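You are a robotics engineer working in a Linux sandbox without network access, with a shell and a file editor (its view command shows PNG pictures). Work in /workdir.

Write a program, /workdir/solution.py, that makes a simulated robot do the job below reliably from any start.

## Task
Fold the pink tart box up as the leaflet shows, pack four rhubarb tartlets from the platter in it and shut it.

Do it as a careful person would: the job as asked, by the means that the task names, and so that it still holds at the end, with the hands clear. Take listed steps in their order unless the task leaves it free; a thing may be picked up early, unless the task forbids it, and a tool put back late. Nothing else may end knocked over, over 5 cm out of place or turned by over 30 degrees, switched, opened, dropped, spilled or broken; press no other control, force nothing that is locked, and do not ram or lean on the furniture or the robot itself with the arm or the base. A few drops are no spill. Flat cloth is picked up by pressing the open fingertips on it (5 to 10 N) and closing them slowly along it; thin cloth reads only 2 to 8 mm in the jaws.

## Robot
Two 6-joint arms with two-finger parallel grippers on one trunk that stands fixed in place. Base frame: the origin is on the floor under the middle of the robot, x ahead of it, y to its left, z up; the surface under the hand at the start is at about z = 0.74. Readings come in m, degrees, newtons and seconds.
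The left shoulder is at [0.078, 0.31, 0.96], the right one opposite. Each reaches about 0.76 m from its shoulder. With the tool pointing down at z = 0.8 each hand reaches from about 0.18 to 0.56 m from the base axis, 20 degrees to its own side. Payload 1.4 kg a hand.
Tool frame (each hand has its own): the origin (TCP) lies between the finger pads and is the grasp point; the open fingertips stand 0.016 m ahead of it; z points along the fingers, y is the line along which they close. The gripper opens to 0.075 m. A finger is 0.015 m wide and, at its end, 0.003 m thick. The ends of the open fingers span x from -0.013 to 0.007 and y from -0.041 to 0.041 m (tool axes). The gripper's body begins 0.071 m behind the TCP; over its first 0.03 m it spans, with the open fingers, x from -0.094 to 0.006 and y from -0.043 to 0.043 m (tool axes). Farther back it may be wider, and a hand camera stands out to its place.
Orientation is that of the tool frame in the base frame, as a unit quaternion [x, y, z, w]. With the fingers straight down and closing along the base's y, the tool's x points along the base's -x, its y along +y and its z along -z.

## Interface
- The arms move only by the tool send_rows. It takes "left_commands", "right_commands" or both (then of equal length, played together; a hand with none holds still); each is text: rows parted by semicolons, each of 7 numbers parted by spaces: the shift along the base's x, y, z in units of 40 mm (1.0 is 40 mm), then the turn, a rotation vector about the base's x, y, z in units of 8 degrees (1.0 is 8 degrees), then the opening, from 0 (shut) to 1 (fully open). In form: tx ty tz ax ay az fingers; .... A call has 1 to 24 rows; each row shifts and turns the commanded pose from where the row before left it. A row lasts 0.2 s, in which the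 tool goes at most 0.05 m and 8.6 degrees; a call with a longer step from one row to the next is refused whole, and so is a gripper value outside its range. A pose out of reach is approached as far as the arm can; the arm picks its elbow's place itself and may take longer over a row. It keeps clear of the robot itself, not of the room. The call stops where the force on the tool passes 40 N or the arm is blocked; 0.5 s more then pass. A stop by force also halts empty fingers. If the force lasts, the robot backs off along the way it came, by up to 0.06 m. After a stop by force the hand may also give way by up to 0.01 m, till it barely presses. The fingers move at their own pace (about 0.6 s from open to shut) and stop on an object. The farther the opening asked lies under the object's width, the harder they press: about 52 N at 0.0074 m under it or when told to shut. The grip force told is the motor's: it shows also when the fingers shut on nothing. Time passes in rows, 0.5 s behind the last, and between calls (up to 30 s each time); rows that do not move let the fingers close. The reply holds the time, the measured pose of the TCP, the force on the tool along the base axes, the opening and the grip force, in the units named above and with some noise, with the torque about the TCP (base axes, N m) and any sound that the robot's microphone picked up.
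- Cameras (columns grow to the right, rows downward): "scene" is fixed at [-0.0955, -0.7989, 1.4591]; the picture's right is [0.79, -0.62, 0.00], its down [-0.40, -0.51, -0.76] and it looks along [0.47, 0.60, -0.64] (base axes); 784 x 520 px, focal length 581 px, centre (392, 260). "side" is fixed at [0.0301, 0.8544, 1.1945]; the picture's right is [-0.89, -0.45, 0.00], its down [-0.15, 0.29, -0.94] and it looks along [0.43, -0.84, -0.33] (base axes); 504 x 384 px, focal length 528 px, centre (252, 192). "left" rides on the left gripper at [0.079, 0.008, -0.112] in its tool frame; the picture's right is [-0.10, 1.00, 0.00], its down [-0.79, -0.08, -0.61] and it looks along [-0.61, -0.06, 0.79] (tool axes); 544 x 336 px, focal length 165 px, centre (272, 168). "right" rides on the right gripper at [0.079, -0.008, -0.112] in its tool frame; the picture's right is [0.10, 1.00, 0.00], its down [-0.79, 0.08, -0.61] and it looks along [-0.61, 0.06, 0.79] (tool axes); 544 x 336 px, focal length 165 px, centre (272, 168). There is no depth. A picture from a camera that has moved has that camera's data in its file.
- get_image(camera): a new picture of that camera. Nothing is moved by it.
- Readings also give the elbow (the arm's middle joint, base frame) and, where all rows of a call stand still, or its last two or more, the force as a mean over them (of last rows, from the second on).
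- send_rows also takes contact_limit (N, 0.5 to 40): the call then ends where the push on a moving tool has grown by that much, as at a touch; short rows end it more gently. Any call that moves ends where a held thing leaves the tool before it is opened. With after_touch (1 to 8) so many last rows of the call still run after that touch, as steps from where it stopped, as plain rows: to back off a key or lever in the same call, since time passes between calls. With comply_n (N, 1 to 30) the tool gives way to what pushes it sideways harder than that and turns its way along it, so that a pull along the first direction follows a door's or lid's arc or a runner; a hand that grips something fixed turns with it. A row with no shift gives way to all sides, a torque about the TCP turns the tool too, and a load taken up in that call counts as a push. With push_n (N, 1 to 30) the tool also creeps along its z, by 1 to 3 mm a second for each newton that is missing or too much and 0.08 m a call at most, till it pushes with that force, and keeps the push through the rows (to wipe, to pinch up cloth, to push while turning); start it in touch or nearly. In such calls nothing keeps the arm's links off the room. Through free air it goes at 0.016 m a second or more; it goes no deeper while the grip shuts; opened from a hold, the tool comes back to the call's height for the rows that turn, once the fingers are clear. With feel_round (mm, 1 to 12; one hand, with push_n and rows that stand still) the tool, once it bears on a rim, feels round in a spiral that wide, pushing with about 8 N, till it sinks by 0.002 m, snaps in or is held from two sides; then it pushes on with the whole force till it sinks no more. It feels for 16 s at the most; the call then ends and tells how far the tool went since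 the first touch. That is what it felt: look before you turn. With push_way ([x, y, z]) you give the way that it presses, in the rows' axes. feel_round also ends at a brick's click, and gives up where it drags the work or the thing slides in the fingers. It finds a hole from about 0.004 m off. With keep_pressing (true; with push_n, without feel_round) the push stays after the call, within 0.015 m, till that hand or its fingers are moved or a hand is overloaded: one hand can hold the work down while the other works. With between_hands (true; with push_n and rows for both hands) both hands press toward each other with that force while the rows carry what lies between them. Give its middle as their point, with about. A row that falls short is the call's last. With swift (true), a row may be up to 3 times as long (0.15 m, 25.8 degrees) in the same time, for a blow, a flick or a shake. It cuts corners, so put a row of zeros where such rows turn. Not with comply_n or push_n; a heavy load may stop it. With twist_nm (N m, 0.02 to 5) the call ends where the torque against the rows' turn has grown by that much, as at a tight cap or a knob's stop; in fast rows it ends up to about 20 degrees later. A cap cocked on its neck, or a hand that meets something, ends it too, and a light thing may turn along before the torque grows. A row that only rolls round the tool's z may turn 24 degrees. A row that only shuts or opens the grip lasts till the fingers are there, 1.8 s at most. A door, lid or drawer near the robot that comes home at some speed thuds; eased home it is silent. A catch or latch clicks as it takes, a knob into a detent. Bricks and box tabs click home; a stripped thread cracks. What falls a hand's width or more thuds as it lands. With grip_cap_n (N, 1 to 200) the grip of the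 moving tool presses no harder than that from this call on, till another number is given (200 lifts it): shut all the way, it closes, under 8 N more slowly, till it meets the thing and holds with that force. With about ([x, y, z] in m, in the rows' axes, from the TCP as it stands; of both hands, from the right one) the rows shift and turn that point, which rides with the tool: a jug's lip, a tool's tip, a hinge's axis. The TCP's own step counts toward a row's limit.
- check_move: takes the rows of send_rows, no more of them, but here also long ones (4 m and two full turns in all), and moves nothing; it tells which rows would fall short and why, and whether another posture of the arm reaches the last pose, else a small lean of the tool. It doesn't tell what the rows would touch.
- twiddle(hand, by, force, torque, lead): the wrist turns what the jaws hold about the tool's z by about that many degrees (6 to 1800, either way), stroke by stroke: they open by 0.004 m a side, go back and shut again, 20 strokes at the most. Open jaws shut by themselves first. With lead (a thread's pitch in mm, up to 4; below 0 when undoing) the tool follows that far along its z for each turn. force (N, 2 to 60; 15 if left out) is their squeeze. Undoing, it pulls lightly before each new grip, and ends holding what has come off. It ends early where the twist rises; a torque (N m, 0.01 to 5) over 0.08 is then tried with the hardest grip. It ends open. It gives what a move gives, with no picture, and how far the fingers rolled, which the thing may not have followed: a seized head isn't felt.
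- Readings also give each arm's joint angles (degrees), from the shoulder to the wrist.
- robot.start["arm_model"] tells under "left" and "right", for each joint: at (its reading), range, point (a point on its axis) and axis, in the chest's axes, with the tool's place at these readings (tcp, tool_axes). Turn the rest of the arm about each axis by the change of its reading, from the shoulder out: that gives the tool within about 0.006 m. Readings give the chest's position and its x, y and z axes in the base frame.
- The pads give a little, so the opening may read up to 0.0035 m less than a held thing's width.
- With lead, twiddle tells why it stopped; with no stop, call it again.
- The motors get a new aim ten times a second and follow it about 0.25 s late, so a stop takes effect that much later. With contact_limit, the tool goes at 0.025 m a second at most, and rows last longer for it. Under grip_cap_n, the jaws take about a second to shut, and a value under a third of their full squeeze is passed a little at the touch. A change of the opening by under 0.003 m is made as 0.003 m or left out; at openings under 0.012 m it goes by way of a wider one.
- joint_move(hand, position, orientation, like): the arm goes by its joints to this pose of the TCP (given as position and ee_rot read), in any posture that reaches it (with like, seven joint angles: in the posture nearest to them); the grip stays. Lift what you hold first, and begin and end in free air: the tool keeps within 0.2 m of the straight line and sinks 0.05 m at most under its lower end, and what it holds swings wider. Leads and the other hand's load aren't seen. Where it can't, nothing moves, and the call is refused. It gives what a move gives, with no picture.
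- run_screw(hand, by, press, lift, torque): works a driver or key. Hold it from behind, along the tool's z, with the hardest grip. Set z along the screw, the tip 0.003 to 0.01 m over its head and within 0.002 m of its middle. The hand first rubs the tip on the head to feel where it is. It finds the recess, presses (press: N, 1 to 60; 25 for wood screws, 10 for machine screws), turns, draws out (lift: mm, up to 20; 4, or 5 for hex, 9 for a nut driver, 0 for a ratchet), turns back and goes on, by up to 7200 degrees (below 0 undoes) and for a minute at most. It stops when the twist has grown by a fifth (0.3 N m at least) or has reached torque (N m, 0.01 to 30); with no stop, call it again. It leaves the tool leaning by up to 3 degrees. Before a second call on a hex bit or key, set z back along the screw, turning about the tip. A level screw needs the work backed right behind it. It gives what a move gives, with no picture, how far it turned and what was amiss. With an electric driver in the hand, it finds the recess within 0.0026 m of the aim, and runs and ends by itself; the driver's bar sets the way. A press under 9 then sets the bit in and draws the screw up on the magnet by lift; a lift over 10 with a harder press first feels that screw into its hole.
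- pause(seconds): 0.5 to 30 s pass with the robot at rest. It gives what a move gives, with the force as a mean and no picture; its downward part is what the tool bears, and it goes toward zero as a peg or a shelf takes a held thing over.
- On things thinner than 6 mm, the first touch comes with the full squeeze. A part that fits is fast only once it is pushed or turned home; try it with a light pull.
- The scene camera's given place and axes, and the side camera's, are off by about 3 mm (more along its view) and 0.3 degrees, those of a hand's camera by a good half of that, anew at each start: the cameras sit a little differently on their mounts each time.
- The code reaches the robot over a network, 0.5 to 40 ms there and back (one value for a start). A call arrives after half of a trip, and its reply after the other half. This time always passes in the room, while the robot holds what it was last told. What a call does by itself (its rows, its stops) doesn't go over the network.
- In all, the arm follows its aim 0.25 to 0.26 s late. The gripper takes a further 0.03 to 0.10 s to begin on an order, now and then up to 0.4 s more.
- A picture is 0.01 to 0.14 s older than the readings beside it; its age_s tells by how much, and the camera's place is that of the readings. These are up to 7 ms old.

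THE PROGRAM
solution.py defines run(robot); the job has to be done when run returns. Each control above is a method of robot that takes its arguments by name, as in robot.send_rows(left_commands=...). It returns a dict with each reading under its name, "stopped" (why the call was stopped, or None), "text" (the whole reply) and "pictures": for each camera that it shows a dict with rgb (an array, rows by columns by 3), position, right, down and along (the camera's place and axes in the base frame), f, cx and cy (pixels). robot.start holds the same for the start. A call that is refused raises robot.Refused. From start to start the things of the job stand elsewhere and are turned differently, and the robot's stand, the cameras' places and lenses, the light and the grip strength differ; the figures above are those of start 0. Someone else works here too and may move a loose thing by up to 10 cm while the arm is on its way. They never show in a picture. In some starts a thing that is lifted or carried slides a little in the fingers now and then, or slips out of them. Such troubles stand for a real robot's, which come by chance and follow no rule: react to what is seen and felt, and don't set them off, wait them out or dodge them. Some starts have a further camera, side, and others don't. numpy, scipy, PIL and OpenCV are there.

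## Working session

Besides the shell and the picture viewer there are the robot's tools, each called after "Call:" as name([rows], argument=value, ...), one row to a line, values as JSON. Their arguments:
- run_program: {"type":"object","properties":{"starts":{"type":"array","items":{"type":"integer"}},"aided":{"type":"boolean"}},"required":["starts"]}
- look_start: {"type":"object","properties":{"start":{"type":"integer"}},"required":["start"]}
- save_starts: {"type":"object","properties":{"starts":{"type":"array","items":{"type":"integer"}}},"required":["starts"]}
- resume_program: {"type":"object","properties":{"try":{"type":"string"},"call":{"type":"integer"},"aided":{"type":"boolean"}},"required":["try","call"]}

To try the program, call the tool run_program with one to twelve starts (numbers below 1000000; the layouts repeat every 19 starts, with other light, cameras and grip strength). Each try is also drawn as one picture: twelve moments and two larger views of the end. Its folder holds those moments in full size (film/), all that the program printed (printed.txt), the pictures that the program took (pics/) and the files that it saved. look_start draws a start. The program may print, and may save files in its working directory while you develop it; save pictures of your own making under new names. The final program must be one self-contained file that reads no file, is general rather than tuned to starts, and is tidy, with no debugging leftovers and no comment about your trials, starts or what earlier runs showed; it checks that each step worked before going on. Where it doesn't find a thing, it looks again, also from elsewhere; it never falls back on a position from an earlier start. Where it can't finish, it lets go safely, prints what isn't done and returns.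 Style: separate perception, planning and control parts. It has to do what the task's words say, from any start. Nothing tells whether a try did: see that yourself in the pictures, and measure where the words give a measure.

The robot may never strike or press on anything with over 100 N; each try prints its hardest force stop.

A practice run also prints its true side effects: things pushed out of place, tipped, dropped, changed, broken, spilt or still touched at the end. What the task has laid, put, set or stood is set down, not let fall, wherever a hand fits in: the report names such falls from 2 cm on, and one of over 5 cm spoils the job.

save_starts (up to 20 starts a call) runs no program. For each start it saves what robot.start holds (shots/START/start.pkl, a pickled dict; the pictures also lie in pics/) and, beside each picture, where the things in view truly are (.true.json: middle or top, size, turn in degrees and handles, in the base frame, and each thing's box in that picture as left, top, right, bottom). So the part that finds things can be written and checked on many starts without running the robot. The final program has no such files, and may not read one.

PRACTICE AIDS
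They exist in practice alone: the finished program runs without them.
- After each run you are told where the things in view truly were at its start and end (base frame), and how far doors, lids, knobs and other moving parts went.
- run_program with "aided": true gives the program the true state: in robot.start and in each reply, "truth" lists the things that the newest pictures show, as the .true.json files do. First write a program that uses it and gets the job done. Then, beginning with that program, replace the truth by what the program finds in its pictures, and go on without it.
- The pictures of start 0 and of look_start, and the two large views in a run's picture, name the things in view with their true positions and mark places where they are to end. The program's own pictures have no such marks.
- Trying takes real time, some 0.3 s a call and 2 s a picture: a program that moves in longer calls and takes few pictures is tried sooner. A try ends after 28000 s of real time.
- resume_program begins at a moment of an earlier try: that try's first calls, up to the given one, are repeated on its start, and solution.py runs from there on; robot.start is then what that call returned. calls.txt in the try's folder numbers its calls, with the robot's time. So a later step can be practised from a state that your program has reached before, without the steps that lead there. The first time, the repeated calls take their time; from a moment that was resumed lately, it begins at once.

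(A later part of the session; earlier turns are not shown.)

```bash
cd /workdir && ls src && cat src/i_job.py
```

```text
a_geometry.py
b_arm.py
c_box.py
d_vision.py
d_vision2.py
d_vision3.py
d_vision4.py
d_vision5.py
d_vision6.py
e_plan.py
e_plan2.py
f_control.py
g_moves.py
h_folds.py
i_job.py
class Packing(Moves):
    """The motions that bring a tartlet into the box."""
    JAW_STEP = 0.0032

    def close_gently(self, hand):
        """Close on a tartlet in the smallest steps that the jaws make, to a squeeze of about 3 N."""
        self.rig.relax(hand)
        for steps in (3, 2, 1, 0):
            self.rig.grip(hand, TART_GRIP + steps * self.JAW_STEP, 1, tries=1)
        if hand.squeeze < 1:
            self.rig.grip(hand, TART_GRIP - self.JAW_STEP, 1, tries=1)

    def pack(self, tartlet, spot, pick, place):
        """Take a tartlet (base frame) to a spot in the box. Returns where it then stands in the box."""
        rig, tracker, self.stroke = self.rig, self.tracker, place
        self.park(rig.other(rig.hands[pick.side]))
        hand = self.reach(pick)
        for height in (0.03, 0):
            seen = self.eyes.tartlets_near(hand.side, tartlet)
            if len(seen) == 0 or length(seen[0] - tartlet) > 0.02:
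                raise Stuck("the tartlet is not where it was")
            down = shifted(tracker.box @ pick.tools[1], seen[0] - tartlet)
            rig.glide(hand, [shifted(down, 0.03 * Z), shifted(down, height * Z)], step=0.012)
        if hand.pose[2, 3] > down[2, 3] + 0.008:
            raise Stuck("a finger has landed on a tartlet")
        rig.settle(hand, down, 0.003, 2)
        self.close_gently(hand)
        for stroke, step in ((pick, 0.015), (place, 0.03)):
            rig.glide(hand, tracker.box @ stroke.tools[0], step=step)
            if hand.squeeze < 0.5:
                raise Stuck("the tartlet is not in the jaws")
        with contextlib.suppress(Stuck):
            self.eyes.look(hand.side)
        above, down = tracker.box @ place.tools
        rig.glide(hand, [above, shifted(down, -0.002 * Z)], step=0.01, rest=1)
        rig.glide(hand, [hand.target] * 2 + [above], TART_OPENING, step=0.015)
        seen = apply(inverse(tracker.box), self.eyes.tartlets_near(hand.side, apply(tracker.box, spot)))
        if len(seen) == 0 or length(seen[0] - spot) > ON_SPOT:
            raise Stuck("the tartlet is not in its place")
        return seen[0]


# =====================================================================================
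# The job
# =====================================================================================

class Unfinished(Exception):
    """A step has failed in all its tries."""


class Job:
    """Folding, packing and shutting; each step is repeated until its result is seen."""
    EARS = ["near back ear", "far back ear", "far front ear", "near front ear"]
    WINGS = ["near wing", "far wing"]

    def __init__(self, robot):
        self.rig = rig = Rig(robot)
        self.eyes, self.tracker, self.table = Eyes(rig), rig.tracker, Table()
        self.planner = Planner(self.tracker, self.table)
        self.folds, self.packing = Folds(rig, self.eyes, self.planner), Packing(rig, self.eyes, self.planner)
        self.loose, self.packed = [], {}

    @property
    def angles(self):
        return self.tracker.angles

    def attempt(self, what, action):
        try:
            action()
            return True
        except (Stuck, self.rig.robot.Refused) as reason:
            print(f"{what}: {reason}")
            return False

    def achieve(self, what, done, action, tries=8):
        """Repeat an action till it has worked, each time with other strokes if there are any."""
        for _ in range(tries):
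            if done():
                return
            self.folds.stroke = self.packing.stroke = None
            if not self.attempt(what, action):
                self.recover(what)
            if not done():
                self.planner.failed += filter(None, [self.folds.stroke, self.packing.stroke])
        if not done():
            raise Unfinished(what)

    def recover(self, what):
        """Back off and look at the whole box with all cameras, one hand's from above."""
        def look(choice):
            if choice is not None:
                self.folds.overlook(self.tracker["place"], choice)
            self.eyes.look(*SIDES, *self.eyes.fixed)

        self.attempt("backing off", self.folds.withdraw)
        self.attempt("looking again", lambda: look(None))
        if not any(self.attempt("looking from above", lambda: look(choice)) for choice in range(4)):
            raise Unfinished(what)

    def survey(self):
        """Find the blank and what is round it, and learn from it how the arms truly stand."""
        rig, eyes, folds, tracker = self.rig, self.eyes, self.folds, self.tracker
        for hand in rig.hands.values():
            folds.park(hand)
        pictures = eyes.pictures([*SIDES, *eyes.fixed])
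        eyes.find_blank(pictures)
        self.table.survey(eyes.views(pictures), tracker["place"])
        pictures = pictures[2:]
        for side in reversed(SIDES):
            strokes, seen = folds.lookouts(tracker["place"], [side])[:12], 0
            while strokes and seen < 2:
                hand = folds.reach(strokes.pop(0))
                picture = rig.picture(side)
                if tracker.update([picture]) > eyes.GOOD if seen else eyes.calibrate(picture):
                    pictures, seen = [*pictures, rig.masked(picture)], seen + 1
                strokes.sort(key=lambda s: -length(hand.arm.solve(tracker.box @ s.tools[0])[0] - hand.q))
            if not seen:
                raise Stuck(f"the {side} camera does not show the blank")
            folds.park(rig.hands[side])
        pictures += eyes.pictures(SIDES)
        self.table.platter = self.find_loose(pictures, len(SPOTS))[:, :2]
        self.table.survey(eyes.views(pictures), tracker["place"])

    def find_loose(self, pictures, count):
        """The tartlets outside the box; more pictures are added while fewer than `count` are seen."""
        for attempt in range(5):
            found = self.eyes.tartlets(pictures)
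            if len(found) >= count:
                break
            hints = np.vstack([found[:, :2], self.table.platter])
            spot = hints.mean(0) if len(hints) and attempt < 3 else self.tracker["place"] + (0.45 - 0.08 * attempt) * Y
            pictures += self.eyes.pictures([self.packing.overlook(spot, attempt)])
        return found[:count]

    def fold_panel(self, name, degrees):
        folds = self.folds

        def action():
            if slope_of(name, self.angles) < RAISED:
                folds.raise_panel(folds.prepare(pinch_step(self.angles, name)))
            if slope_of(name, self.angles) >= RAISED:
                folds.crease(folds.prepare(crease_step(self.angles, name, degrees)))

        least = rest_angle(degrees) - 12
        self.achieve(f"folding the {name} panel", lambda: slope_of(name, self.angles) > least, action)

    def fold_sides(self):
        """Raise the side walls, and crease the inner wall, by which the front wall is lifted later."""
        def trouble(name):
            choice = self.planner.choose(pinch_step(self.angles, name), self.tracker.box, 0.1)
            return choice[0].cost if choice else np.inf

        for name in sorted(("near", "far"), key=trouble):
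            self.fold_panel(name, 135)
        self.fold_panel("inner", 120)

    def fold_ears(self, names=EARS, least=70):
        for k, name in enumerate(names):
            starts = itertools.cycle((None, 64, 58) if "front" in name else (None,))

            def action():
                later = (ear_step(self.angles, other) for other in names[k + 1:])
                self.folds.fold_ear(self.folds.prepare(ear_step(self.angles, name, next(starts)), later))

            self.achieve(f"folding the {name}", lambda: self.angles[name] > least, action)

    def fold_front(self):
        folds = self.folds

        def action():
            if self.angles["front"] < HALF_UP:
                folds.lift_front(folds.prepare(lift_step(self.angles), [roll_step({**self.angles, "front": 50})]))
            if self.angles["front"] >= HALF_UP:
                folds.roll_in(folds.prepare(roll_step(self.angles)))

        self.achieve("locking the front wall", lambda: self.angles["front"] > 80, action)

    def fold_lid(self):
        """Crease the wings and the flap while the lid lies flat, and clear the back wall's way of ears."""
        folds = self.folds
        self.fold_ears(self.EARS[:2], 87)
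        for name in self.WINGS:
            self.fold_panel(name, 100)
        self.fold_panel("flap", 110)
        for name in self.WINGS:
            self.achieve(f"folding the {name}", lambda: self.angles[name] > 90,
                         lambda: folds.flatten(folds.prepare(flatten_step(self.angles, name, 168))))

    def fold_back(self):
        folds = self.folds

        def action():
            later = [lid_step({**self.angles, "back": 21, "lid": 0}), tuck_step(self.angles)]
            if slope_of("lid", self.angles) < 15:
                folds.lift_back(folds.prepare(back_step(self.angles), later))
            folds.raise_back(folds.prepare(lid_step(self.angles, LID_UP), later))
            folds.release()

        self.achieve("raising the back wall", lambda: self.angles["back"] > 31, action)

    def take_stock(self):
        """See which places in the box are taken, and where the other tartlets are."""
        eyes = self.eyes
        camera = self.packing.overlook(self.tracker["place"])
        eyes.look(camera)
        box, pictures = self.tracker.box, eyes.pictures([camera])
        view, strays = eyes.views(pictures)[0], []
        self.packed = {index: spot for index, spot in enumerate(SPOTS) if is_taken(*view, apply(box, spot))}
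        for tartlet in find_tartlets(*view, TABLE + CARD):
            spot = apply(inverse(box), tartlet)
            distances = length(SPOTS - spot)
            if distances.min() < ON_SPOT:
                self.packed[distances.argmin()] = spot
            elif in_box(box, tartlet):
                strays.append(tartlet)
                self.packed = {k: at for k, at in self.packed.items() if length(at - spot) > 0.045}
        missing = len(SPOTS) - len(self.packed) - len(strays)
        outside = self.find_loose(pictures + eyes.pictures(eyes.fixed), missing) if missing > 0 else []
        self.loose = strays + sorted(outside, key=lambda tartlet: -tartlet[0])
        if len(outside) == len(SPOTS):
            self.table.platter = outside[:, :2]

    def pack_one(self):
        planner, tracker = self.planner, self.tracker
        if not self.loose:
            self.take_stock()
        free = [index for index in range(len(SPOTS)) if index not in self.packed]
        if not free or not self.loose:
            return
        (tartlet, *rest), self.loose = self.loose, []
        if in_box(tracker.box, tartlet):
            free.sort(key=lambda index: length(apply(tracker.box, SPOTS[index]) - tartlet))
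        packed = np.reshape(list(self.packed.values()), (-1, 3))
        for _ in range(3):
            spot, *others = apply(inverse(tracker.box), [tartlet, *rest])
            picks = planner.picks(spot, np.vstack([packed, *others]))
            steps = [tart_step(self.angles, SPOTS[index], np.delete(SPOTS, index, 0), TART_OPENING,
                               sorted({pick.grasp for pick in picks})) for index in free]
            strokes = planner.transfer(picks, steps[0])
            if strokes:
                self.packed[free[0]] = self.packing.pack(tartlet, SPOTS[free[0]], *strokes)
                self.loose = rest
                if not rest:
                    self.take_stock()
                return
            self.packing.move_box(planner.best_place(steps))

    def pack(self):
        for count in range(1, len(SPOTS) + 1):
            self.achieve(f"packing tartlet {count}", lambda: len(self.packed) >= count, self.pack_one)

    def shut(self):
        folds = self.folds
        self.achieve("shutting the lid", lambda: slope_of("lid", self.angles) > 172,
                     lambda: folds.shut_lid(folds.prepare(lid_step(self.angles), [tuck_step(self.angles)])))

    def leave(self):
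        self.attempt("letting go", self.folds.withdraw)
        for hand in self.rig.hands.values():
            self.attempt("clearing the hands", lambda: self.folds.park(hand))

    def carry_out(self):
        if not any(self.attempt("finding the box", self.survey) for _ in range(3)):
            raise Unfinished("finding the box")
        self.fold_sides()
        self.fold_ears()
        self.fold_front()
        self.fold_lid()
        self.fold_back()
        self.pack()
        self.shut()


def run(robot):
    job = Job(robot)
    try:
        job.carry_out()
        print("The box is folded, packed and shut.")
    except Unfinished as step:
        print(f"Not done: {step}, and the steps after it.")
    finally:
        job.leave()
```

```bash
cd /workdir && cat src/f_control.py
```

```text
# =====================================================================================
# Control
# =====================================================================================

ROW_TIME = 0.2
WRIST_DELAY = np.array([0, 0, 0, 0.1, 0.1, 0.1])


class Hand:
    """One arm: its readings, its aim, and how far friction keeps each joint from its aim."""

    def __init__(self, side, tracker, reply):
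        self.side, self.tracker, self.model = side, tracker, tracker.arms[side]
        self.motors, self.direction = None, np.zeros(6)
        self.read(reply)
        self.aim = self.motors.copy()
        self.lead = np.zeros(6)
        self.friction = np.radians([[0.27, 1.45, 0.95, 1.0, 0.95, 0.8]] * 2)
        self.opening = self.width
        self.goal = self.q
        self.holding = None
        self.adrift = False
        self.extra = np.zeros(6)

    def read(self, reply):
        side = self.side
        motors = np.radians(reply[f"{side}_joint angles"])[Arm.JOINTS]
        tool, jac = self.model.jacobian(motors)
        rest = np.array(reply[f"{side}_position"]) - tool[:3, 3]
        motors += jac[:3].T @ np.linalg.solve(jac[:3] @ jac[:3].T + 0.04 * np.eye(3), rest)
        if self.motors is not None:
            change = motors - self.motors
            change[np.abs(change) < np.radians(0.12)] = 0
            self.direction = np.clip(self.direction + change / np.radians(0.2), -1, 1)
            self.tracker.arm_moved(side, change)
        self.motors = motors
        self.width = reply[f"{side}_gripper_width"]
        self.squeeze = reply[f"{side}_grasp_force"]

    @property
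    def arm(self):
        return self.tracker.arm(self.side)

    @property
    def q(self):
        return self.motors + self.tracker.joint_error(self.side, self.motors, self.direction)

    @property
    def pose(self):
        return self.arm.forward(self.q)

    @property
    def target(self):
        return self.arm.forward(self.goal)

    def lag(self, tool):
        """How far the fingertips are from those of a tool pose."""
        return length(apply(self.pose, TIPS) - apply(tool, TIPS))

    def aims(self, path, pushes=None, at=TIPS):
        """Motor aims that make the arm follow true joint angles and push with given forces."""
        result, before = [], self.goal
        for k, q in enumerate(path):
            change, before = q - before, q
            moving = np.abs(change) > np.radians(0.04)
            self.lead = np.where(moving, np.sign(change), self.lead)
            push = np.zeros(3) if pushes is None else pushes[k]
            lead, load = self.lead * (length(push) < 8), self.arm.strain(q, push, at)
            drag = np.where(lead > 0, self.friction[0], self.friction[1]) * lead
            ahead = (path[k + 1] - q) / ROW_TIME * WRIST_DELAY if k + 1 < len(path) else 0
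            result.append(q - self.tracker.joint_error(self.side, q, lead) + drag + load + ahead)
        self.goal = path[-1]
        return result

    def learn_friction(self):
        """After a free move, the distance of each joint from its aim is its friction."""
        lag = (self.aim - self.motors) * self.lead
        for j in np.flatnonzero(self.lead * self.direction > 0.5):
            row = 0 if self.lead[j] > 0 else 1
            self.friction[row, j] += 0.4 * (np.clip(lag[j], -0.003, 0.045) - self.friction[row, j])

    def rows(self, aims, openings):
        rows = []
        for aim, opening in zip(aims, openings):
            step = difference(self.model.forward(self.aim), self.model.forward(aim))
            values = [*step[:3] / 0.04, *np.degrees(step[3:]) / 8, min(1, opening / FULL_OPEN)]
            rows.append(" ".join(f"{v:.5f}" for v in values))
            self.aim, self.opening = aim, opening
        return ";".join(rows)


class Rig:
    """Both arms and the cameras."""

    def __init__(self, robot):
        self.robot = robot
        start = robot.start
        chest = pose(np.array(start["chest axes"]).T, np.round(start["chest position"], 3))
        self.tracker = Tracker({s: Arm(start["arm_model"][s], chest) for s in SIDES})
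        self.hands = {side: Hand(side, self.tracker, start) for side in SIDES}
        self.reply, self.heard = start, ""

    def take(self, reply):
        self.reply = reply
        self.heard += reply.get("heard") or ""
        for hand in self.hands.values():
            hand.read(reply)

    def picture(self, name):
        data = self.robot.get_image(camera=name)["pictures"][name]
        joints = {side: (hand.motors.copy(), hand.direction.copy()) for side, hand in self.hands.items()}
        return self.masked(Picture(name, data, joints))

    def masked(self, picture):
        """Mark the robot, as it stands now, in a picture."""
        centres, radii = map(np.concatenate, zip(*(h.arm.balls(h.q, h.width) for h in self.hands.values())))
        picture.hide(centres, radii + 0.003, self.tracker.camera(picture)[0])
        return picture

    def send(self, hand, aims, opening=None, tries=3, **options):
        """Send motor aims, one a row; long steps are split. False if the arm was stopped."""
        openings = np.broadcast_to(hand.opening if opening is None else opening, len(aims))
        steps, start, before = [], hand.aim, hand.aim
        for aim, width in zip(aims, openings):
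            aim = np.clip(aim, hand.model.low + 0.005, hand.model.high - 0.005)
            step = difference(hand.model.forward(before), hand.model.forward(aim))
            count = 1 + int(max(np.linalg.norm(step[:3]) / 0.048, np.linalg.norm(step[3:]) / 0.145))
            steps += [(before + (aim - before) * (i + 1) / count, width) for i in range(count)]
            before = aim
        for first in range(0, len(steps), 24):
            rows = hand.rows(*zip(*steps[first:first + 24]))
            self.take(self.robot.send_rows(**{f"{hand.side}_commands": rows}, **options))
            stop, short = self.reply["stopped"], re.search(r"row (\d+):[^;]*; short by ([\d.]+) m", self.reply["text"])
            if short and not stop:
                reached = first + int(short[1]) - (float(short[2]) > 0.005)
                hand.aim, hand.goal, hand.adrift = steps[reached - 1][0] if reached else start, hand.q, True
                return False
            if stop:
                hand.aim, hand.goal = hand.motors.copy(), hand.q
                other = self.other(hand)
                hand.adrift = other.adrift = True
                kept, other.aim = other.aim, other.motors.copy()
                if other.holding and tries:
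                    self.send(other, [kept], tries=0)
                row = re.search(r"row (\d+)", stop)
                if row and tries > 1 and "force" not in stop:
                    left = steps[first + int(row[1]) - ("held thing" in stop):]
                    return bool(left) and self.send(hand, *zip(*left), tries - 1, **options)
                return False
        return True

    def anchor(self, hand):
        """After a stop or a row that fell short the commanded pose is not known; a joint move sets it anew."""
        tool = hand.model.forward(hand.motors)
        hand.aim, hand.adrift = hand.motors.copy(), False
        self.take(self.robot.joint_move(
            hand=hand.side, position=tool[:3, 3].tolist(),
            orientation=Rotation.from_matrix(tool[:3, :3]).as_quat().tolist(),
            like=np.insert(np.degrees(hand.motors), 2, 0).tolist()))
        hand.goal = hand.q

    def follow(self, hand, path, opening=None, pushes=None, rest=0, firmly=False, at=TIPS, **options):
        """Go through true postures, one a row, and stay for `rest` rows. False if the arm was stopped."""
        if not firmly:
            hand.extra = np.zeros(6)
        aims = [aim + hand.extra for aim in hand.aims(path, pushes, at)]
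        openings = list(np.broadcast_to(hand.opening if opening is None else opening, len(aims)))
        done = self.send(hand, aims + aims[-1:] * rest, openings + openings[-1:] * rest, **options)
        hand.goal = path[-1] if done else hand.q
        return done

    def settle(self, hand, goal, tolerance=0.0018, tries=4):
        """Work the fingertips in free air up to a pose; the sticky big joints move least."""
        for _ in range(tries):
            hand.learn_friction()
            tool, jac = hand.arm.jacobian(hand.q)
            error = apply(goal, TIP * Z) - apply(tool, TIP * Z)
            if np.linalg.norm(error) < tolerance:
                break
            hand.goal = hand.q
            if np.linalg.norm(error) > 0.007:
                target = hand.arm.solve(goal)[0]
            else:
                ease = np.array([0.3, 0, 0.6, 1, 1, 0])
                step = ease * (jac[:3].T @ np.linalg.solve(
                    jac[:3] * ease @ jac[:3].T + 3e-4 * np.eye(3), error))
                target = hand.q + step * (np.abs(step) > np.radians(0.08))
            self.nudge(hand, target - hand.q)
        hand.goal = hand.q

    def nudge(self, hand, change):
        """Turn some joints a little, by aiming just beyond their friction."""
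        lead = np.where(change != 0, np.sign(change), hand.lead)
        fresh = hand.motors + change + np.where(lead > 0, *hand.friction) * lead
        self.send(hand, [np.where(change != 0, fresh, hand.aim)] * 2)
        hand.lead = lead

    def glide(self, hand, tools, opening=None, push=None, step=0.01, degrees=6.0, **options):
        """Straight lines through poses, with one opening and push for all or one for each."""
        tools = np.reshape(tools, (-1, 4, 4))
        pushes = np.broadcast_to(0.0 if push is None else push, (len(tools), 3))
        legs = [line(a, b, step, degrees) for a, b in zip([hand.target, *tools], tools)]
        before = [hand.target, *itertools.chain(*legs)][-2]
        last = difference(before, tools[-1])
        if length(last[:3]) + 0.18 * length(last[3:]) > 0.008:
            legs[-1][-1:] = [moved(before, share * last) for share in (0.55, 0.85, 1)]
        counts = [len(leg) for leg in legs]
        path, margin = hand.arm.solve(np.concatenate(legs))
        if margin.min() < -12:
            raise Stuck(f"the {hand.side} hand does not reach")
        path = np.clip(path, hand.arm.low, hand.arm.high)
        if np.ndim(opening):
            before = [hand.opening, *opening]
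            opening = np.concatenate([np.linspace(a, b, n + 1)[1:] * (b > 0)
                                      for a, b, n in zip(before, opening, counts)])
        return self.follow(hand, path, opening, np.repeat(pushes, counts, 0), **options)

    def insist(self, hand, tool, opening=None, push=None, most=14, tolerance=0.004, tries=2):
        """Reach a pose against a springy load by aiming beyond it, with `most` newtons."""
        for _ in range(tries):
            if not self.glide(hand, tool, opening, push, firmly=True):
                return False
            hand.extra = hand.extra + hand.goal - hand.q
            jacobian = hand.arm.jacobian(hand.q)[1]
            force = np.linalg.lstsq(jacobian[:3].T, hand.extra * Arm.STIFFNESS, rcond=None)[0]
            hand.extra *= min(1, most / (length(force) + 1e-9))
            if length(apply(hand.pose, TIP * Z) - apply(tool, TIP * Z)) < tolerance:
                return True
        return False

    def relax(self, hand):
        """Aim at where the arm is, so that it pushes no more."""
        self.send(hand, [hand.motors] * 2)
        hand.goal = hand.q

    def grip(self, hand, opening, rows=2, **options):
        return self.send(hand, [hand.aim] * rows, opening, **options)

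    def wait(self, seconds):
        self.take(self.robot.pause(seconds=seconds))

    def other(self, hand):
        return self.hands[SIDES[1 - SIDES.index(hand.side)]]
```

```bash
cd /workdir && cat src/g_moves.py src/h_folds.py; diff -r src_095 src
```

```text
SET_TIME = 3.5  # seconds that a crease takes to set


class Moves:
    """Free travel, and the small motions that the steps are made of."""

    def __init__(self, rig, eyes, planner):
        self.rig, self.eyes, self.planner, self.tracker = rig, eyes, planner, rig.tracker
        self.stroke = None

    def travel(self, hand, tool, opening=None):
        """Go to a pose on a way that keeps clear of everything."""
        other = self.rig.other(hand)
        if hand.adrift:
            self.rig.anchor(hand)
        end, margin = hand.arm.solve(tool)
        if margin < -2:
            raise Stuck(f"the {hand.side} hand does not reach")
        width = max(hand.width, opening or 0)
        stops = self.planner.route(hand.side, hand.goal, end, width, self.planner.standing(other))
        path = [q for a, b in zip([hand.goal, *stops], stops) for q in joint_path(hand.arm, a, b)]
        if not self.rig.follow(hand, path, opening):
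            raise Stuck(f"the {hand.side} arm was stopped")
        if hand.lag(tool) > 0.016:
            self.rig.anchor(hand)
            self.rig.glide(hand, tool)

    def park(self, hand):
        outward = np.sign(hand.model.points[0, 1]) * 25
        spot = hand.model.points[0] + 0.24 * heading(outward) + 0.06 * Z
        if length(hand.pose[:3, 3] - spot) > 0.03:
            self.travel(hand, pose(turn_deg(Z, outward) @ DOWN, spot))

    def reach(self, stroke, opening=FULL_OPEN):
        """Bring a hand to the first pose of its stroke, with the other arm out of the way."""
        hand = self.rig.hands[stroke.side]
        other = self.rig.other(hand)
        balls = other.arm.balls(other.q, other.width)
        if not other.holding and gap(balls, self.planner.sweep(stroke, self.tracker.box)[0]) < 0.08:
            self.park(other)
        self.travel(hand, self.tracker.box @ stroke.tools[0], opening)
        return hand

    def begin(self, stroke, opening=FULL_OPEN):
        """Reach for a stroke, and see from there that the box is still where it was."""
        self.stroke = stroke
        hand, before = self.reach(stroke, opening), self.tracker["place"]
        self.eyes.look(hand.side)
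        if length((self.tracker["place"] - before) * (1, 1, 0.15)) > 0.02:
            raise Stuck("the box has been moved")
        return hand

    def see(self, hand, expected):
        """See whether the creases that a hand has worked on have come to rest as expected."""
        self.tracker.expect_creases(expected, 6)
        self.eyes.look(hand.side, *self.eyes.fixed)

    def lookouts(self, spot, sides=SIDES):
        """The strokes from which a hand can look at a spot on the table, best first."""
        box = self.tracker.box
        step = lookout_step(self.tracker.angles, apply(inverse(box), (*spot[:2], TABLE)), sides)
        return self.planner.ranked(step.strokes, box, spare=0.5)

    def overlook(self, spot, choice=0):
        """Bring a hand to one of the places from which it sees a spot. Returns its camera's name."""
        strokes = self.lookouts(spot)
        if not strokes:
            raise Stuck("no hand gets a view")
        stroke = strokes[7 * choice % len(strokes)]
        self.park(self.rig.other(self.rig.hands[stroke.side]))
        return self.reach(stroke).side

    def press(self, hand, tool, force, sideways=0, tolerance=0.0025):
        """Set the fingertips down at a pose and lean on them."""
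        rig = self.rig
        rig.glide(hand, shifted(tool, 0.008 * Z), step=0.015)
        rig.settle(hand, shifted(tool, 0.007 * Z), tolerance)
        rig.glide(hand, shifted(tool, -0.003 * Z), step=0.006)
        if not rig.glide(hand, [hand.pose] * 3, push=[-0.45 * force * Z, -0.8 * force * Z, sideways - force * Z]):
            raise Stuck("the push was stopped")

    def let_off(self, hand):
        """Ease a push before lifting, so that the hand does not spring."""
        here, hand.holding = hand.pose, None
        self.rig.glide(hand, here, push=-3 * Z, rest=1)
        self.rig.glide(hand, [shifted(here, 0.006 * Z), shifted(here, 0.075 * Z)], step=0.02)

    def let_go(self, hand, opening=GAPE):
        """Open the jaws and draw the fingers back, toward the shoulder where the reach ends."""
        hand.holding, here = None, hand.target
        inward = unit((hand.model.points[0] - here[:3, 3]) * (1, 1, 0))
        ends = np.array([shifted(backed(here, 0.07), shift * inward) for shift in np.arange(0, 0.05, 0.005)])
        self.rig.glide(hand, [here, here, ends[np.minimum(hand.arm.solve(ends)[1], 0).argmax()]], opening, step=0.02)

    def seize(self, hand, *tools):
        """Take a panel by its faces."""
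        self.rig.glide(hand, tools, step=0.015)
        if apply(inverse(tools[-1]) @ hand.pose, TIPS)[2] < TIP - 0.009:
            raise Stuck("a finger has landed on the card")
        self.rig.grip(hand, 0.0)
        self.check_grip(hand)

    def check_grip(self, hand):
        """Jaws that have crept shut hold weakly; they grip in full when shut from a little open."""
        if hand.squeeze < 20:
            self.rig.send(hand, [hand.aim] * 4, [0.01, 0.01, 0, 0])
        if hand.width < 0.0008:
            raise Stuck("the jaws are empty")

    def carried(self, hand, grip):
        """The box has gone along with a hand that had the pose `grip` in the box frame."""
        rotation = hand.pose[:3, :3] @ grip[:3, :3].T
        rotation = turn(Z * np.arctan2(rotation[1, 0] - rotation[0, 1], rotation[0, 0] + rotation[1, 1]))
        self.box_at(pose(rotation, apply(hand.pose, TIPS) - rotation @ apply(grip, TIPS)))

    def box_at(self, box):
        self.tracker.expect_box([*box[:2, 3], np.arctan2(box[1, 0], box[0, 0])], 0.005)

    def clasp(self, hand, stroke, rest, degrees, force):
        """Shut the jaws on a slanting panel, which stands it up. Returns their way."""
        rig, panel, box = self.rig, stroke.panel, self.tracker.box
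        bite = min(BITE, panel.depth * np.sin(np.radians(rest)) - CARD)
        first = box @ clasp_pose(stroke, rest, bite)[0]
        rig.glide(hand, [shifted(hand.target, 0.008 * Z), shifted(first, 0.008 * Z), first], FULL_OPEN,
                  np.outer([0, 0, bite < BITE], -3 * Z), degrees=8)
        slants = np.linspace(1 / np.tan(np.radians(rest)), 1 / np.tan(np.radians(degrees)), 7)
        way = [clasp_pose(stroke, np.degrees(np.arctan2(1, slant)), bite) for slant in slants]
        tools, widths = map(np.array, zip(*way))
        rig.glide(hand, box @ tools, np.where(widths > 0.011, widths - 0.004, 0), -force * Z,
                  step=0.02, rest=1)
        self.check_grip(hand)
        self.carried(hand, tools[-1])
        return tools, widths

    def move_box(self, goal):
        """Slide the box toward a pose by one of its side walls."""
        planner, box, angles = self.planner, self.tracker.box, self.tracker.angles
        way = np.array(line(box, goal, 0.02, 6))
        strokes = [s for name in ("near", "far") if angles[name] >= RAISED for s in hold_strokes(name, 86)]
        strokes = planner.ranked(clear_of_card(strokes, angles), box)
        reaches = [(np.minimum.accumulate(planner.rate(s, way)) > 0).sum() for s in strokes]
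        if not any(reaches):
            raise Stuck("no hand can slide the box")
        stroke, goal = strokes[np.argmax(reaches)], way[max(reaches) - 1]
        self.park(self.rig.other(self.rig.hands[stroke.side]))
        if angles[stroke.name] < 70:
            hand = self.begin(stroke)
            self.clasp(hand, stroke, angles[stroke.name], 90, 2)
        else:
            hand = self.begin(stroke, GAPE)
            self.seize(hand, self.tracker.box @ face_pose(stroke, (angles[stroke.name] + 88) / 2))
        grip = inverse(self.tracker.box) @ hand.pose
        self.rig.glide(hand, [box @ grip for box in line(self.tracker.box, goal, 0.015, 4)], push=-2 * Z, step=0.04)
        self.carried(hand, grip)
        self.let_go(hand)
        self.see(hand, {stroke.name: max(angles[stroke.name], rest_angle(84))})

    def hold(self, stroke):
        """Steady the box by one of its panels, or by standing on it."""
        if stroke.kind == "straddle":
            return self.square_up(stroke)
        hand = self.begin(stroke, stroke.width[0])
        tool = self.tracker.box @ stroke.tools[1]
        if stroke.kind == "pin":
            self.press(hand, tool, stroke.push[1], tolerance=0.005)
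        elif stroke.kind == "stop":
            self.rig.glide(hand, self.tracker.box @ stroke.tools[1:], rest=1)
        else:
            now, due = (on_face(a, 0.8 * stroke.panel.depth)[0] for a in (
                slope_of(stroke.name, self.tracker.angles), stroke.degrees))
            above, down = (self.tracker.box @ shifted(t, (now - due) * stroke.panel.outward) for t in stroke.tools)
            self.seize(hand, above, down)
            self.rig.glide(hand, tool, push=-2.5 * Z)
        hand.holding = stroke
        return hand

    def square_up(self, stroke):
        """One hand holds a side wall upright till the other stands on both back ears."""
        rig, planner, tracker = self.rig, self.planner, self.tracker
        grips = [s for wall in ("near", "far") for s in hold_strokes(wall, 91, (0.065, 0.04)) if s.side != stroke.side]
        grips = planner.ranked(clear_of_card(grips, tracker.angles), tracker.box, planner.sweep(stroke, tracker.box))
        if not grips:
            raise Stuck("no hand reaches a side wall")
        helper = self.hold(grips[0])
        tracker.expect_crease(grips[0].name, 90, 2)
        hand = self.begin(stroke)
        box, angles, loose = tracker.box, tracker.angles, "near" if grips[0].name == "far" else "far"
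        tools = [box @ shifted(stroke.tools[1], ear_seat(loose, a, angles) - ear_seat(loose, 92, angles))
                 for a in np.linspace(angles[loose], 92, 4)]
        rig.glide(hand, shifted(tools[0], 0.008 * Z), step=0.015)
        rig.settle(hand, shifted(tools[0], 0.007 * Z), 0.0025)
        rig.glide(hand, tools, push=-2 * Z, step=0.005, rest=1)
        rig.glide(hand, [hand.pose] * 2, push=np.outer((0.5, 1), -stroke.push[1] * Z))
        if hand.pose[2, 3] < tools[-1][2, 3] - 0.012:
            raise Stuck("the fingertips have missed the back ears")
        hand.holding = stroke
        tracker.expect_creases({"near": 91, "far": 91}, 2)
        self.let_go(helper)
        return hand

    def release(self):
        """The hands that steady the box let go of it."""
        for hand in self.rig.hands.values():
            if hand.holding and hand.holding.push.any():
                self.let_off(hand)
            elif hand.holding:
                stroke, hand.holding = hand.holding, None
                away = hand.target @ inverse(stroke.tools[-1]) @ stroke.tools[0]
                self.rig.glide(hand, [hand.target] * 2 + [away], stroke.width[0], step=0.02)

    def withdraw(self):
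        """Stop pushing, let go and back both hands out of the box, the working hand first."""
        rig, to_box, frames = self.rig, inverse(self.tracker.box), panel_frames(self.tracker.angles)
        for hand in sorted(rig.hands.values(), key=lambda hand: bool(hand.holding)):
            tips = apply(to_box @ hand.pose, TIPS)
            if hand.holding or min(tips[2] - WALL, box_distance(tips, frames)) < 0.02:
                rig.relax(hand)
                self.let_go(hand, max(hand.width + 0.016, GAPE))
                if hand.squeeze > 4:
                    rig.grip(hand, FULL_OPEN)
        for hand in rig.hands.values():
            if hand.adrift:
                rig.anchor(hand)

    def prepare(self, step, later=()):
        """Get the box to where a step can be done and have it steadied. Returns the stroke."""
        planner, tracker = self.planner, self.tracker
        for hand in self.rig.hands.values():
            if hand.holding and any(map(hand.holding.is_like, step.holders or [])):
                strokes = [s for s in step.strokes if s.side != hand.side]
                for stroke in planner.ranked(strokes, tracker.box, planner.standing(hand)):
                    return stroke
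        self.release()
        for moves in range(4):
            choice = planner.choose(step, tracker.box, 0.1)
            if choice and (moves or not planner.teeters()):
                if choice[1]:
                    self.hold(choice[1])
                return choice[0]
            later = list(later)
            self.move_box(planner.best_place([step, *later]))
        raise Stuck("the hands do not reach")


class Folds(Moves):
    """The motions that fold the box."""

    def raise_panel(self, stroke):
        """Lift a panel off the table: squeeze it from rim to hinge, tilt the hand and clasp it."""
        rig, panel, hand = self.rig, stroke.panel, self.begin(stroke)
        box, width = self.tracker.box, panel.depth + 0.003
        outward = box[:3, :3] @ panel.outward
        self.press(hand, box @ outer_pose(stroke, -2.2, FULL_OPEN, panel.depth + 0.008), PINCH_PUSH, -3 * outward)
        self.tracker.doubt(stroke.name)
        widths = np.arange(width - 0.0025, FULL_OPEN - 0.003, 0.0031)[::-1]
        push, inner = -PINCH_PUSH * Z - 3 * outward, fingertip(stroke.rotation, 0.45 * width, -panel.outward)
        if not rig.follow(hand, [hand.goal] * len(widths), widths, [push] * len(widths), at=inner * (0, 1, 1)):
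            raise Stuck("the squeeze was stopped")
        tip = apply(inverse(box) @ hand.pose, fingertip(stroke.rotation, hand.width, panel.outward))
        box = shifted(box, ((tip - panel.pivot) @ panel.outward - panel.depth) * outward)
        tilts = np.arange(0, stroke.tilt + 1, 3)
        rig.glide(hand, [box @ pinch_pose(stroke, tilt, width, 0.003) for tilt in tilts], push=push)
        rig.glide(hand, box @ pinch_pose(stroke, stroke.tilt, width + 0.01, 0), width + 0.01, -4 * Z, rest=1)
        self.box_at(box)
        tools, widths = self.clasp(hand, stroke, 13, 70, 4)
        rig.glide(hand, self.tracker.box @ tools[[-2, -3]], widths[[-2, -3]], step=0.008)
        rig.glide(hand, [hand.target] * 2 + [self.tracker.box @ stroke.tools[0]], FULL_OPEN, step=0.02)
        self.see(hand, {stroke.name: 28})

    def crease(self, stroke):
        """Clasp a raised panel, bend it past upright and hold it there."""
        rig, hand, rest = self.rig, self.begin(stroke), rest_angle(stroke.degrees)

        def bend(start, end):
            angles = np.linspace(start, end, 2 + int(abs(end - start) / 7))[1:]
            rig.glide(hand, [self.tracker.box @ face_pose(stroke, a) for a in angles], push=-4 * Z, degrees=8, rest=1)
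            self.check_grip(hand)

        self.tracker.doubt(stroke.name)
        self.clasp(hand, stroke, min(slope_of(stroke.name, self.tracker.angles), 80), 90, 2)
        bend(90, stroke.degrees)
        rig.wait(SET_TIME)
        bend(stroke.degrees, stroke.back)
        self.carried(hand, face_pose(stroke, stroke.back))
        self.let_go(hand)
        self.see(hand, {"top": 5, "inner": rest - 8} if stroke.name == "inner" else {stroke.name: rest})

    def flatten(self, stroke):
        """Lay a standing panel nearly flat, so that it springs back to upright."""
        rig, hand = self.rig, self.begin(stroke)
        self.press(hand, self.tracker.box @ stroke.way[0], FLATTEN_PUSH)
        self.tracker.doubt(stroke.name)
        box = self.tracker.box
        way = shifted(box, apply(hand.pose, TIPS) - apply(box @ stroke.way[0], TIPS)) @ stroke.way
        if not rig.glide(hand, way[1:], stroke.widths[1:], -FLATTEN_PUSH * Z, step=0.003, rest=1):
            raise Stuck("the push was stopped")
        rig.wait(SET_TIME)
        rig.glide(hand, way[-3::-2], stroke.widths[-3::-2], -FLATTEN_PUSH * Z, step=0.005, rest=1)
        self.let_off(hand)
        self.see(hand, {stroke.name: rest_angle(stroke.degrees - 12)})

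    def fold_ear(self, stroke):
        """Take an ear by its faces, twist it far in and hold it there."""
        rig, name, hand = self.rig, stroke.name, self.begin(stroke, 0.04)
        box, angles, grip = self.tracker.box, self.tracker.angles, stroke.tools[1]
        slant = 0.036 * np.radians(stroke.start - angles[stroke.wall]) * PANELS[stroke.wall].outward
        self.tracker.doubt(name)
        rig.glide(hand, box @ shifted(grip, slant), step=0.015)
        rig.glide(hand, [hand.target, box @ grip], 0.0, rest=2)
        self.check_grip(hand)
        rest = rest_angle(stroke.degrees)
        there, back = (np.arange(stroke.degrees, end, -7.5) for end in (max(angles[name], -12), rest))
        rig.glide(hand, [box @ ear_pose(stroke, a) for a in there[::-1]], degrees=8.2, rest=1)
        rig.wait(SET_TIME)
        self.check_grip(hand)
        rig.glide(hand, [box @ ear_pose(stroke, a) for a in back], degrees=8.2, rest=1)
        self.let_go(hand)
        self.see(hand, {name: rest - 2})

    def swing(self, hand, stroke, tilt, radius, lift):
        """Push the half-raised front wall upright with the outer fingertip, harder if it lags."""
        box, panel, angles = self.tracker.box, stroke.panel, np.linspace(45, 90, 7)
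        for force in (4, 6, 8):
            tools = [box @ outer_pose(stroke, tilt, hand.width, *on_face(a, radius)) for a in angles]
            pushes = [force * box[:3, :3] @ turn_deg(panel.axis, a) @ Z * (1, 1, lift) for a in angles]
            self.rig.glide(hand, tools, push=pushes, rest=1)
            tip = apply(inverse(box) @ hand.pose, fingertip(stroke.rotation, hand.width, Y)) - panel.pivot
            reached, angles = np.degrees(np.arctan2(tip[2], tip[1] - CARD / 2)), [90, 90]
            if reached > 84:
                break
        return reached

    def lift_front(self, stroke):
        """Lift the front wall by the inner wall, then push it upright from below."""
        rig, tracker, hand = self.rig, self.tracker, self.begin(stroke, 0.04)
        if tracker.angles["front"] < 12:
            way = tracker.box @ stroke.lift
            self.seize(hand, way[1])
            tracker.doubt("front")
            for tool in way[2:-2]:
                rig.insist(hand, tool)
            rig.wait(SET_TIME)
            self.check_grip(hand)
            rig.glide(hand, way[-2], rest=1)
            rig.glide(hand, way[[-2, -2, -1]], GAPE, step=0.02)
            self.see(hand, {"front": 20, "inner": tracker.angles["inner"]})
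        way = tracker.box @ stroke.shove
        tracker.doubt("front")
        rig.glide(hand, way[:2], FULL_OPEN, step=0.02, degrees=8)
        rig.settle(hand, way[1], 0.003)
        rig.glide(hand, way[2], step=0.008)
        rig.glide(hand, way[3], push=2.5 * Z, step=0.008)
        reached = self.swing(hand, stroke, -45, 0.04, lift=1)
        rig.wait(SET_TIME)
        rig.glide(hand, way[-2:], step=0.015)
        self.see(hand, {"front": rest_angle(reached), "inner": tracker.angles["inner"]})

    def roll_in(self, stroke):
        """Push the front wall upright, roll the inner wall in and press its tabs home."""
        rig, hand = self.rig, self.begin(stroke)
        box, raised = self.tracker.box, 0
        self.tracker.doubt("front", "inner")
        rig.glide(hand, box @ stroke.shove[1], step=0.015)
        rig.settle(hand, box @ stroke.shove[1], 0.003)
        self.swing(hand, stroke, -52, 0.037, lift=0)
        rig.glide(hand, line(hand.pose, box @ stroke.roll[0], 0.005)[0], push=-3 * box[:3, 1], rest=1)
        rig.heard = ""
        for tool, width, down in zip(box @ stroke.roll, stroke.widths, (0, 3, 5, 7, 9, 12)):
            raised += 0.6 * (hand.target[2, 3] - raised - hand.pose[2, 3])
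            rig.glide(hand, shifted(tool, raised * Z), [width], -4 * box[:3, 1] - down * Z,
                      step=0.005, degrees=3, rest=1)
        rig.grip(hand, 0.0)
        if not 0.002 < hand.width < 0.015:
            rig.glide(hand, [hand.pose] * 3 + [backed(hand.pose, 0.07)], FULL_OPEN, step=0.02)
            raise Stuck("the inner wall has not gone down")
        clicks = self.seat(hand, stroke)
        rig.glide(hand, hand.pose, GAPE if clicks else FULL_OPEN, rest=1)
        rig.glide(hand, box @ stroke.away, step=0.02)
        if not clicks:
            raise Stuck("the tabs have not clicked")
        self.tracker.expect_creases(LOCKED, 2)
        self.eyes.look(hand.side)

    def seat(self, hand, stroke):
        """Press the roll down with the palm while the jaws work its tabs over the slots."""
        rig, box = self.rig, self.tracker.box
        rig.glide(hand, box @ stroke.seat, 0.016, np.outer((0, 3, 8), -Z) - 2 * box[:3, 1], degrees=4, rest=1, at=PALM)
        self.let_off(rig.other(hand))
        rig.grip(hand, 0.0)
        widths = [0] * 3 + [0.012, 0.012, 0.006] * 3 + [0.012] * 3
        since_click = 0
        for force in (28, 31, 34, 34, 34, 34):
            pushes = [force / 2] + [force] * (len(widths) - 3) + [force / 2 + 3, 6]
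            since_click += rig.heard.count("click") >= 2
            rig.follow(hand, [hand.q] * len(widths), widths, np.outer(pushes, -Z), at=PALM)
            if since_click == 2:
                break
        return rig.heard.count("click")

    def lift_back(self, stroke):
        """Lift the lid by its flap till the fingers can get under it."""
        rig, hand = self.rig, self.begin(stroke, 0.04)
        way = self.tracker.box @ stroke.tools
        self.seize(hand, way[1])
        self.tracker.doubt("back")
        rig.glide(hand, way[2:-3], step=0.025)
        rig.wait(SET_TIME)
        rig.glide(hand, way[-3:-1], step=0.025, rest=1)
        self.let_go(hand, 0.05)
        self.see(hand, {"back": 22, "lid": 0, "flap": self.tracker.angles["flap"]})

    def push_lid(self, hand, stroke, start, end):
        """Follow the lid over a part of its way, and go back if it jams."""
        tools = [self.tracker.box @ lid_pose(stroke, a) for a in np.linspace(start, end, 2 + int(abs(end - start) / 5))]
        self.rig.glide(hand, tools, step=0.02, rest=1)
        if end > start and hand.lag(tools[-1]) > 0.015:
            self.rig.glide(hand, tools[np.argmin([hand.lag(tool) for tool in tools[1:]])::-1], step=0.02)
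            self.tracker.doubt("back", "lid")
            raise Stuck("something is in the way of the lid")
        self.tracker.expect_creases(lid_angles(end), 3)

    def raise_back(self, stroke):
        """Push the back wall upright and let its crease set."""
        hand = self.begin(stroke, 0.0)
        self.push_lid(hand, stroke, slope_of("lid", self.tracker.angles) - 3, LID_UP)
        self.rig.wait(SET_TIME)
        self.push_lid(hand, stroke, LID_UP, 35)
        self.let_go(hand, 0.0)
        self.see(hand, {"back": 40, "lid": 4})

    def shut_lid(self, stroke):
        """One hand brings the lid over and then backs the box; the other tucks the flap in."""
        tracker = self.tracker
        strokes = self.planner.choose(tuck_step(tracker.angles), tracker.box)
        if not strokes:
            raise Stuck("no hand reaches the flap")
        pusher = self.begin(stroke, 0.0)
        self.push_lid(pusher, stroke, slope_of("lid", tracker.angles) - 3, LID_HANDED)
        self.release()
        pusher.holding = stroke
        self.tuck(*strokes)

    def tuck(self, stroke, backstop):
        """Take over the lid, fold its flap in behind the front wall and press it down."""
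        rig, tracker, hand = self.rig, self.tracker, self.begin(stroke)
        other = rig.other(hand)
        rig.glide(hand, tracker.box @ stroke.way[:2], push=-0.7 * Z, rest=1)
        tracker.expect_creases(lid_angles(TUCK[0][0]), 2)
        hand.holding = stroke
        self.let_go(other, 0.0)
        self.hold(backstop)
        box, hand.holding = tracker.box, None
        tracker.doubt("lid", "flap")
        pushes = [(0, 1), (0, 1), (1, 1), (2, 1), (3, 1), (3, 2), (3, 2), (0, 3), (0, 3), (0, 4)]
        for tool, width, (inward, down) in zip(box @ stroke.way[2:-1], stroke.widths[2:-1], pushes):
            rig.glide(hand, tool, [width], -inward * box[:3, 1] - down * Z, step=0.005, degrees=4, rest=1)
        self.let_off(hand)
        rig.grip(hand, 0.0)
        rig.glide(hand, box @ stroke.way[-1], push=-2 * Z, rest=1)
        self.let_off(hand)
        self.let_go(other, 0.0)
        self.see(hand, {"back": 90, "lid": 89, "flap": 90})


diff -r src_095/e_plan2.py src/e_plan2.py
231c231
<     """Holds that leave the lid room to go past upright. A grip on the front wall would loosen its tabs."""
---
>     """Holds that leave the lid room to go past upright: a side wall, or the floor with the wrist over the front."""
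233c233
<     pins = pin_strokes([(0.025, 0.042), (-0.025, 0.042)], TRAY_PUSH, range(-135, 1, 15), (0, 12, 22))
---
>     pins = pin_strokes([(0.03, 0.024), (-0.03, 0.024)], TRAY_PUSH, range(-135, -44, 15), (36, 40))
322c322
< TART_GRIP, TART_OPENING, CARRY_HEIGHT = 0.0455, 0.065, 0.068
---
> TART_GRIP, TART_OPENING, CARRY_HEIGHT = 0.048, 0.065, 0.068
diff -r src_095/g_moves.py src/g_moves.py
78c78
<         rig.glide(hand, shifted(tool, -0.003 * Z), step=0.006, grip_cap_n=200)
---
>         rig.glide(hand, shifted(tool, -0.003 * Z), step=0.006)
100c100
<         self.rig.grip(hand, 0.0, grip_cap_n=200)
---
>         self.rig.grip(hand, 0.0)
130c130
<                   step=0.02, rest=1, grip_cap_n=200)
---
>                   step=0.02, rest=1)
diff -r src_095/h_folds.py src/h_folds.py
65c65
<         rig.glide(hand, [hand.target, box @ grip], 0.0, rest=2, grip_cap_n=200)
---
>         rig.glide(hand, [hand.target, box @ grip], 0.0, rest=2)
127c127
<                       step=0.005, degrees=3, rest=1, grip_cap_n=200)
---
>                       step=0.005, degrees=3, rest=1)
diff -r src_095/i_job.py src/i_job.py
2a3,11
>     JAW_STEP = 0.0032
> 
>     def close_gently(self, hand):
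>         """Close on a tartlet in the smallest steps that the jaws make, to a squeeze of about 3 N."""
>         self.rig.relax(hand)
>         for steps in (3, 2, 1, 0):
>             self.rig.grip(hand, TART_GRIP + steps * self.JAW_STEP, 1, tries=1)
>         if hand.squeeze < 1:
>             self.rig.grip(hand, TART_GRIP - self.JAW_STEP, 1, tries=1)
18c27
<         rig.grip(hand, TART_GRIP, 4, grip_cap_n=3)
---
>         self.close_gently(hand)
21c30
<             if hand.width < TART_GRIP + 0.001 and hand.squeeze < 1.5:
---
>             if hand.squeeze < 0.5:
```

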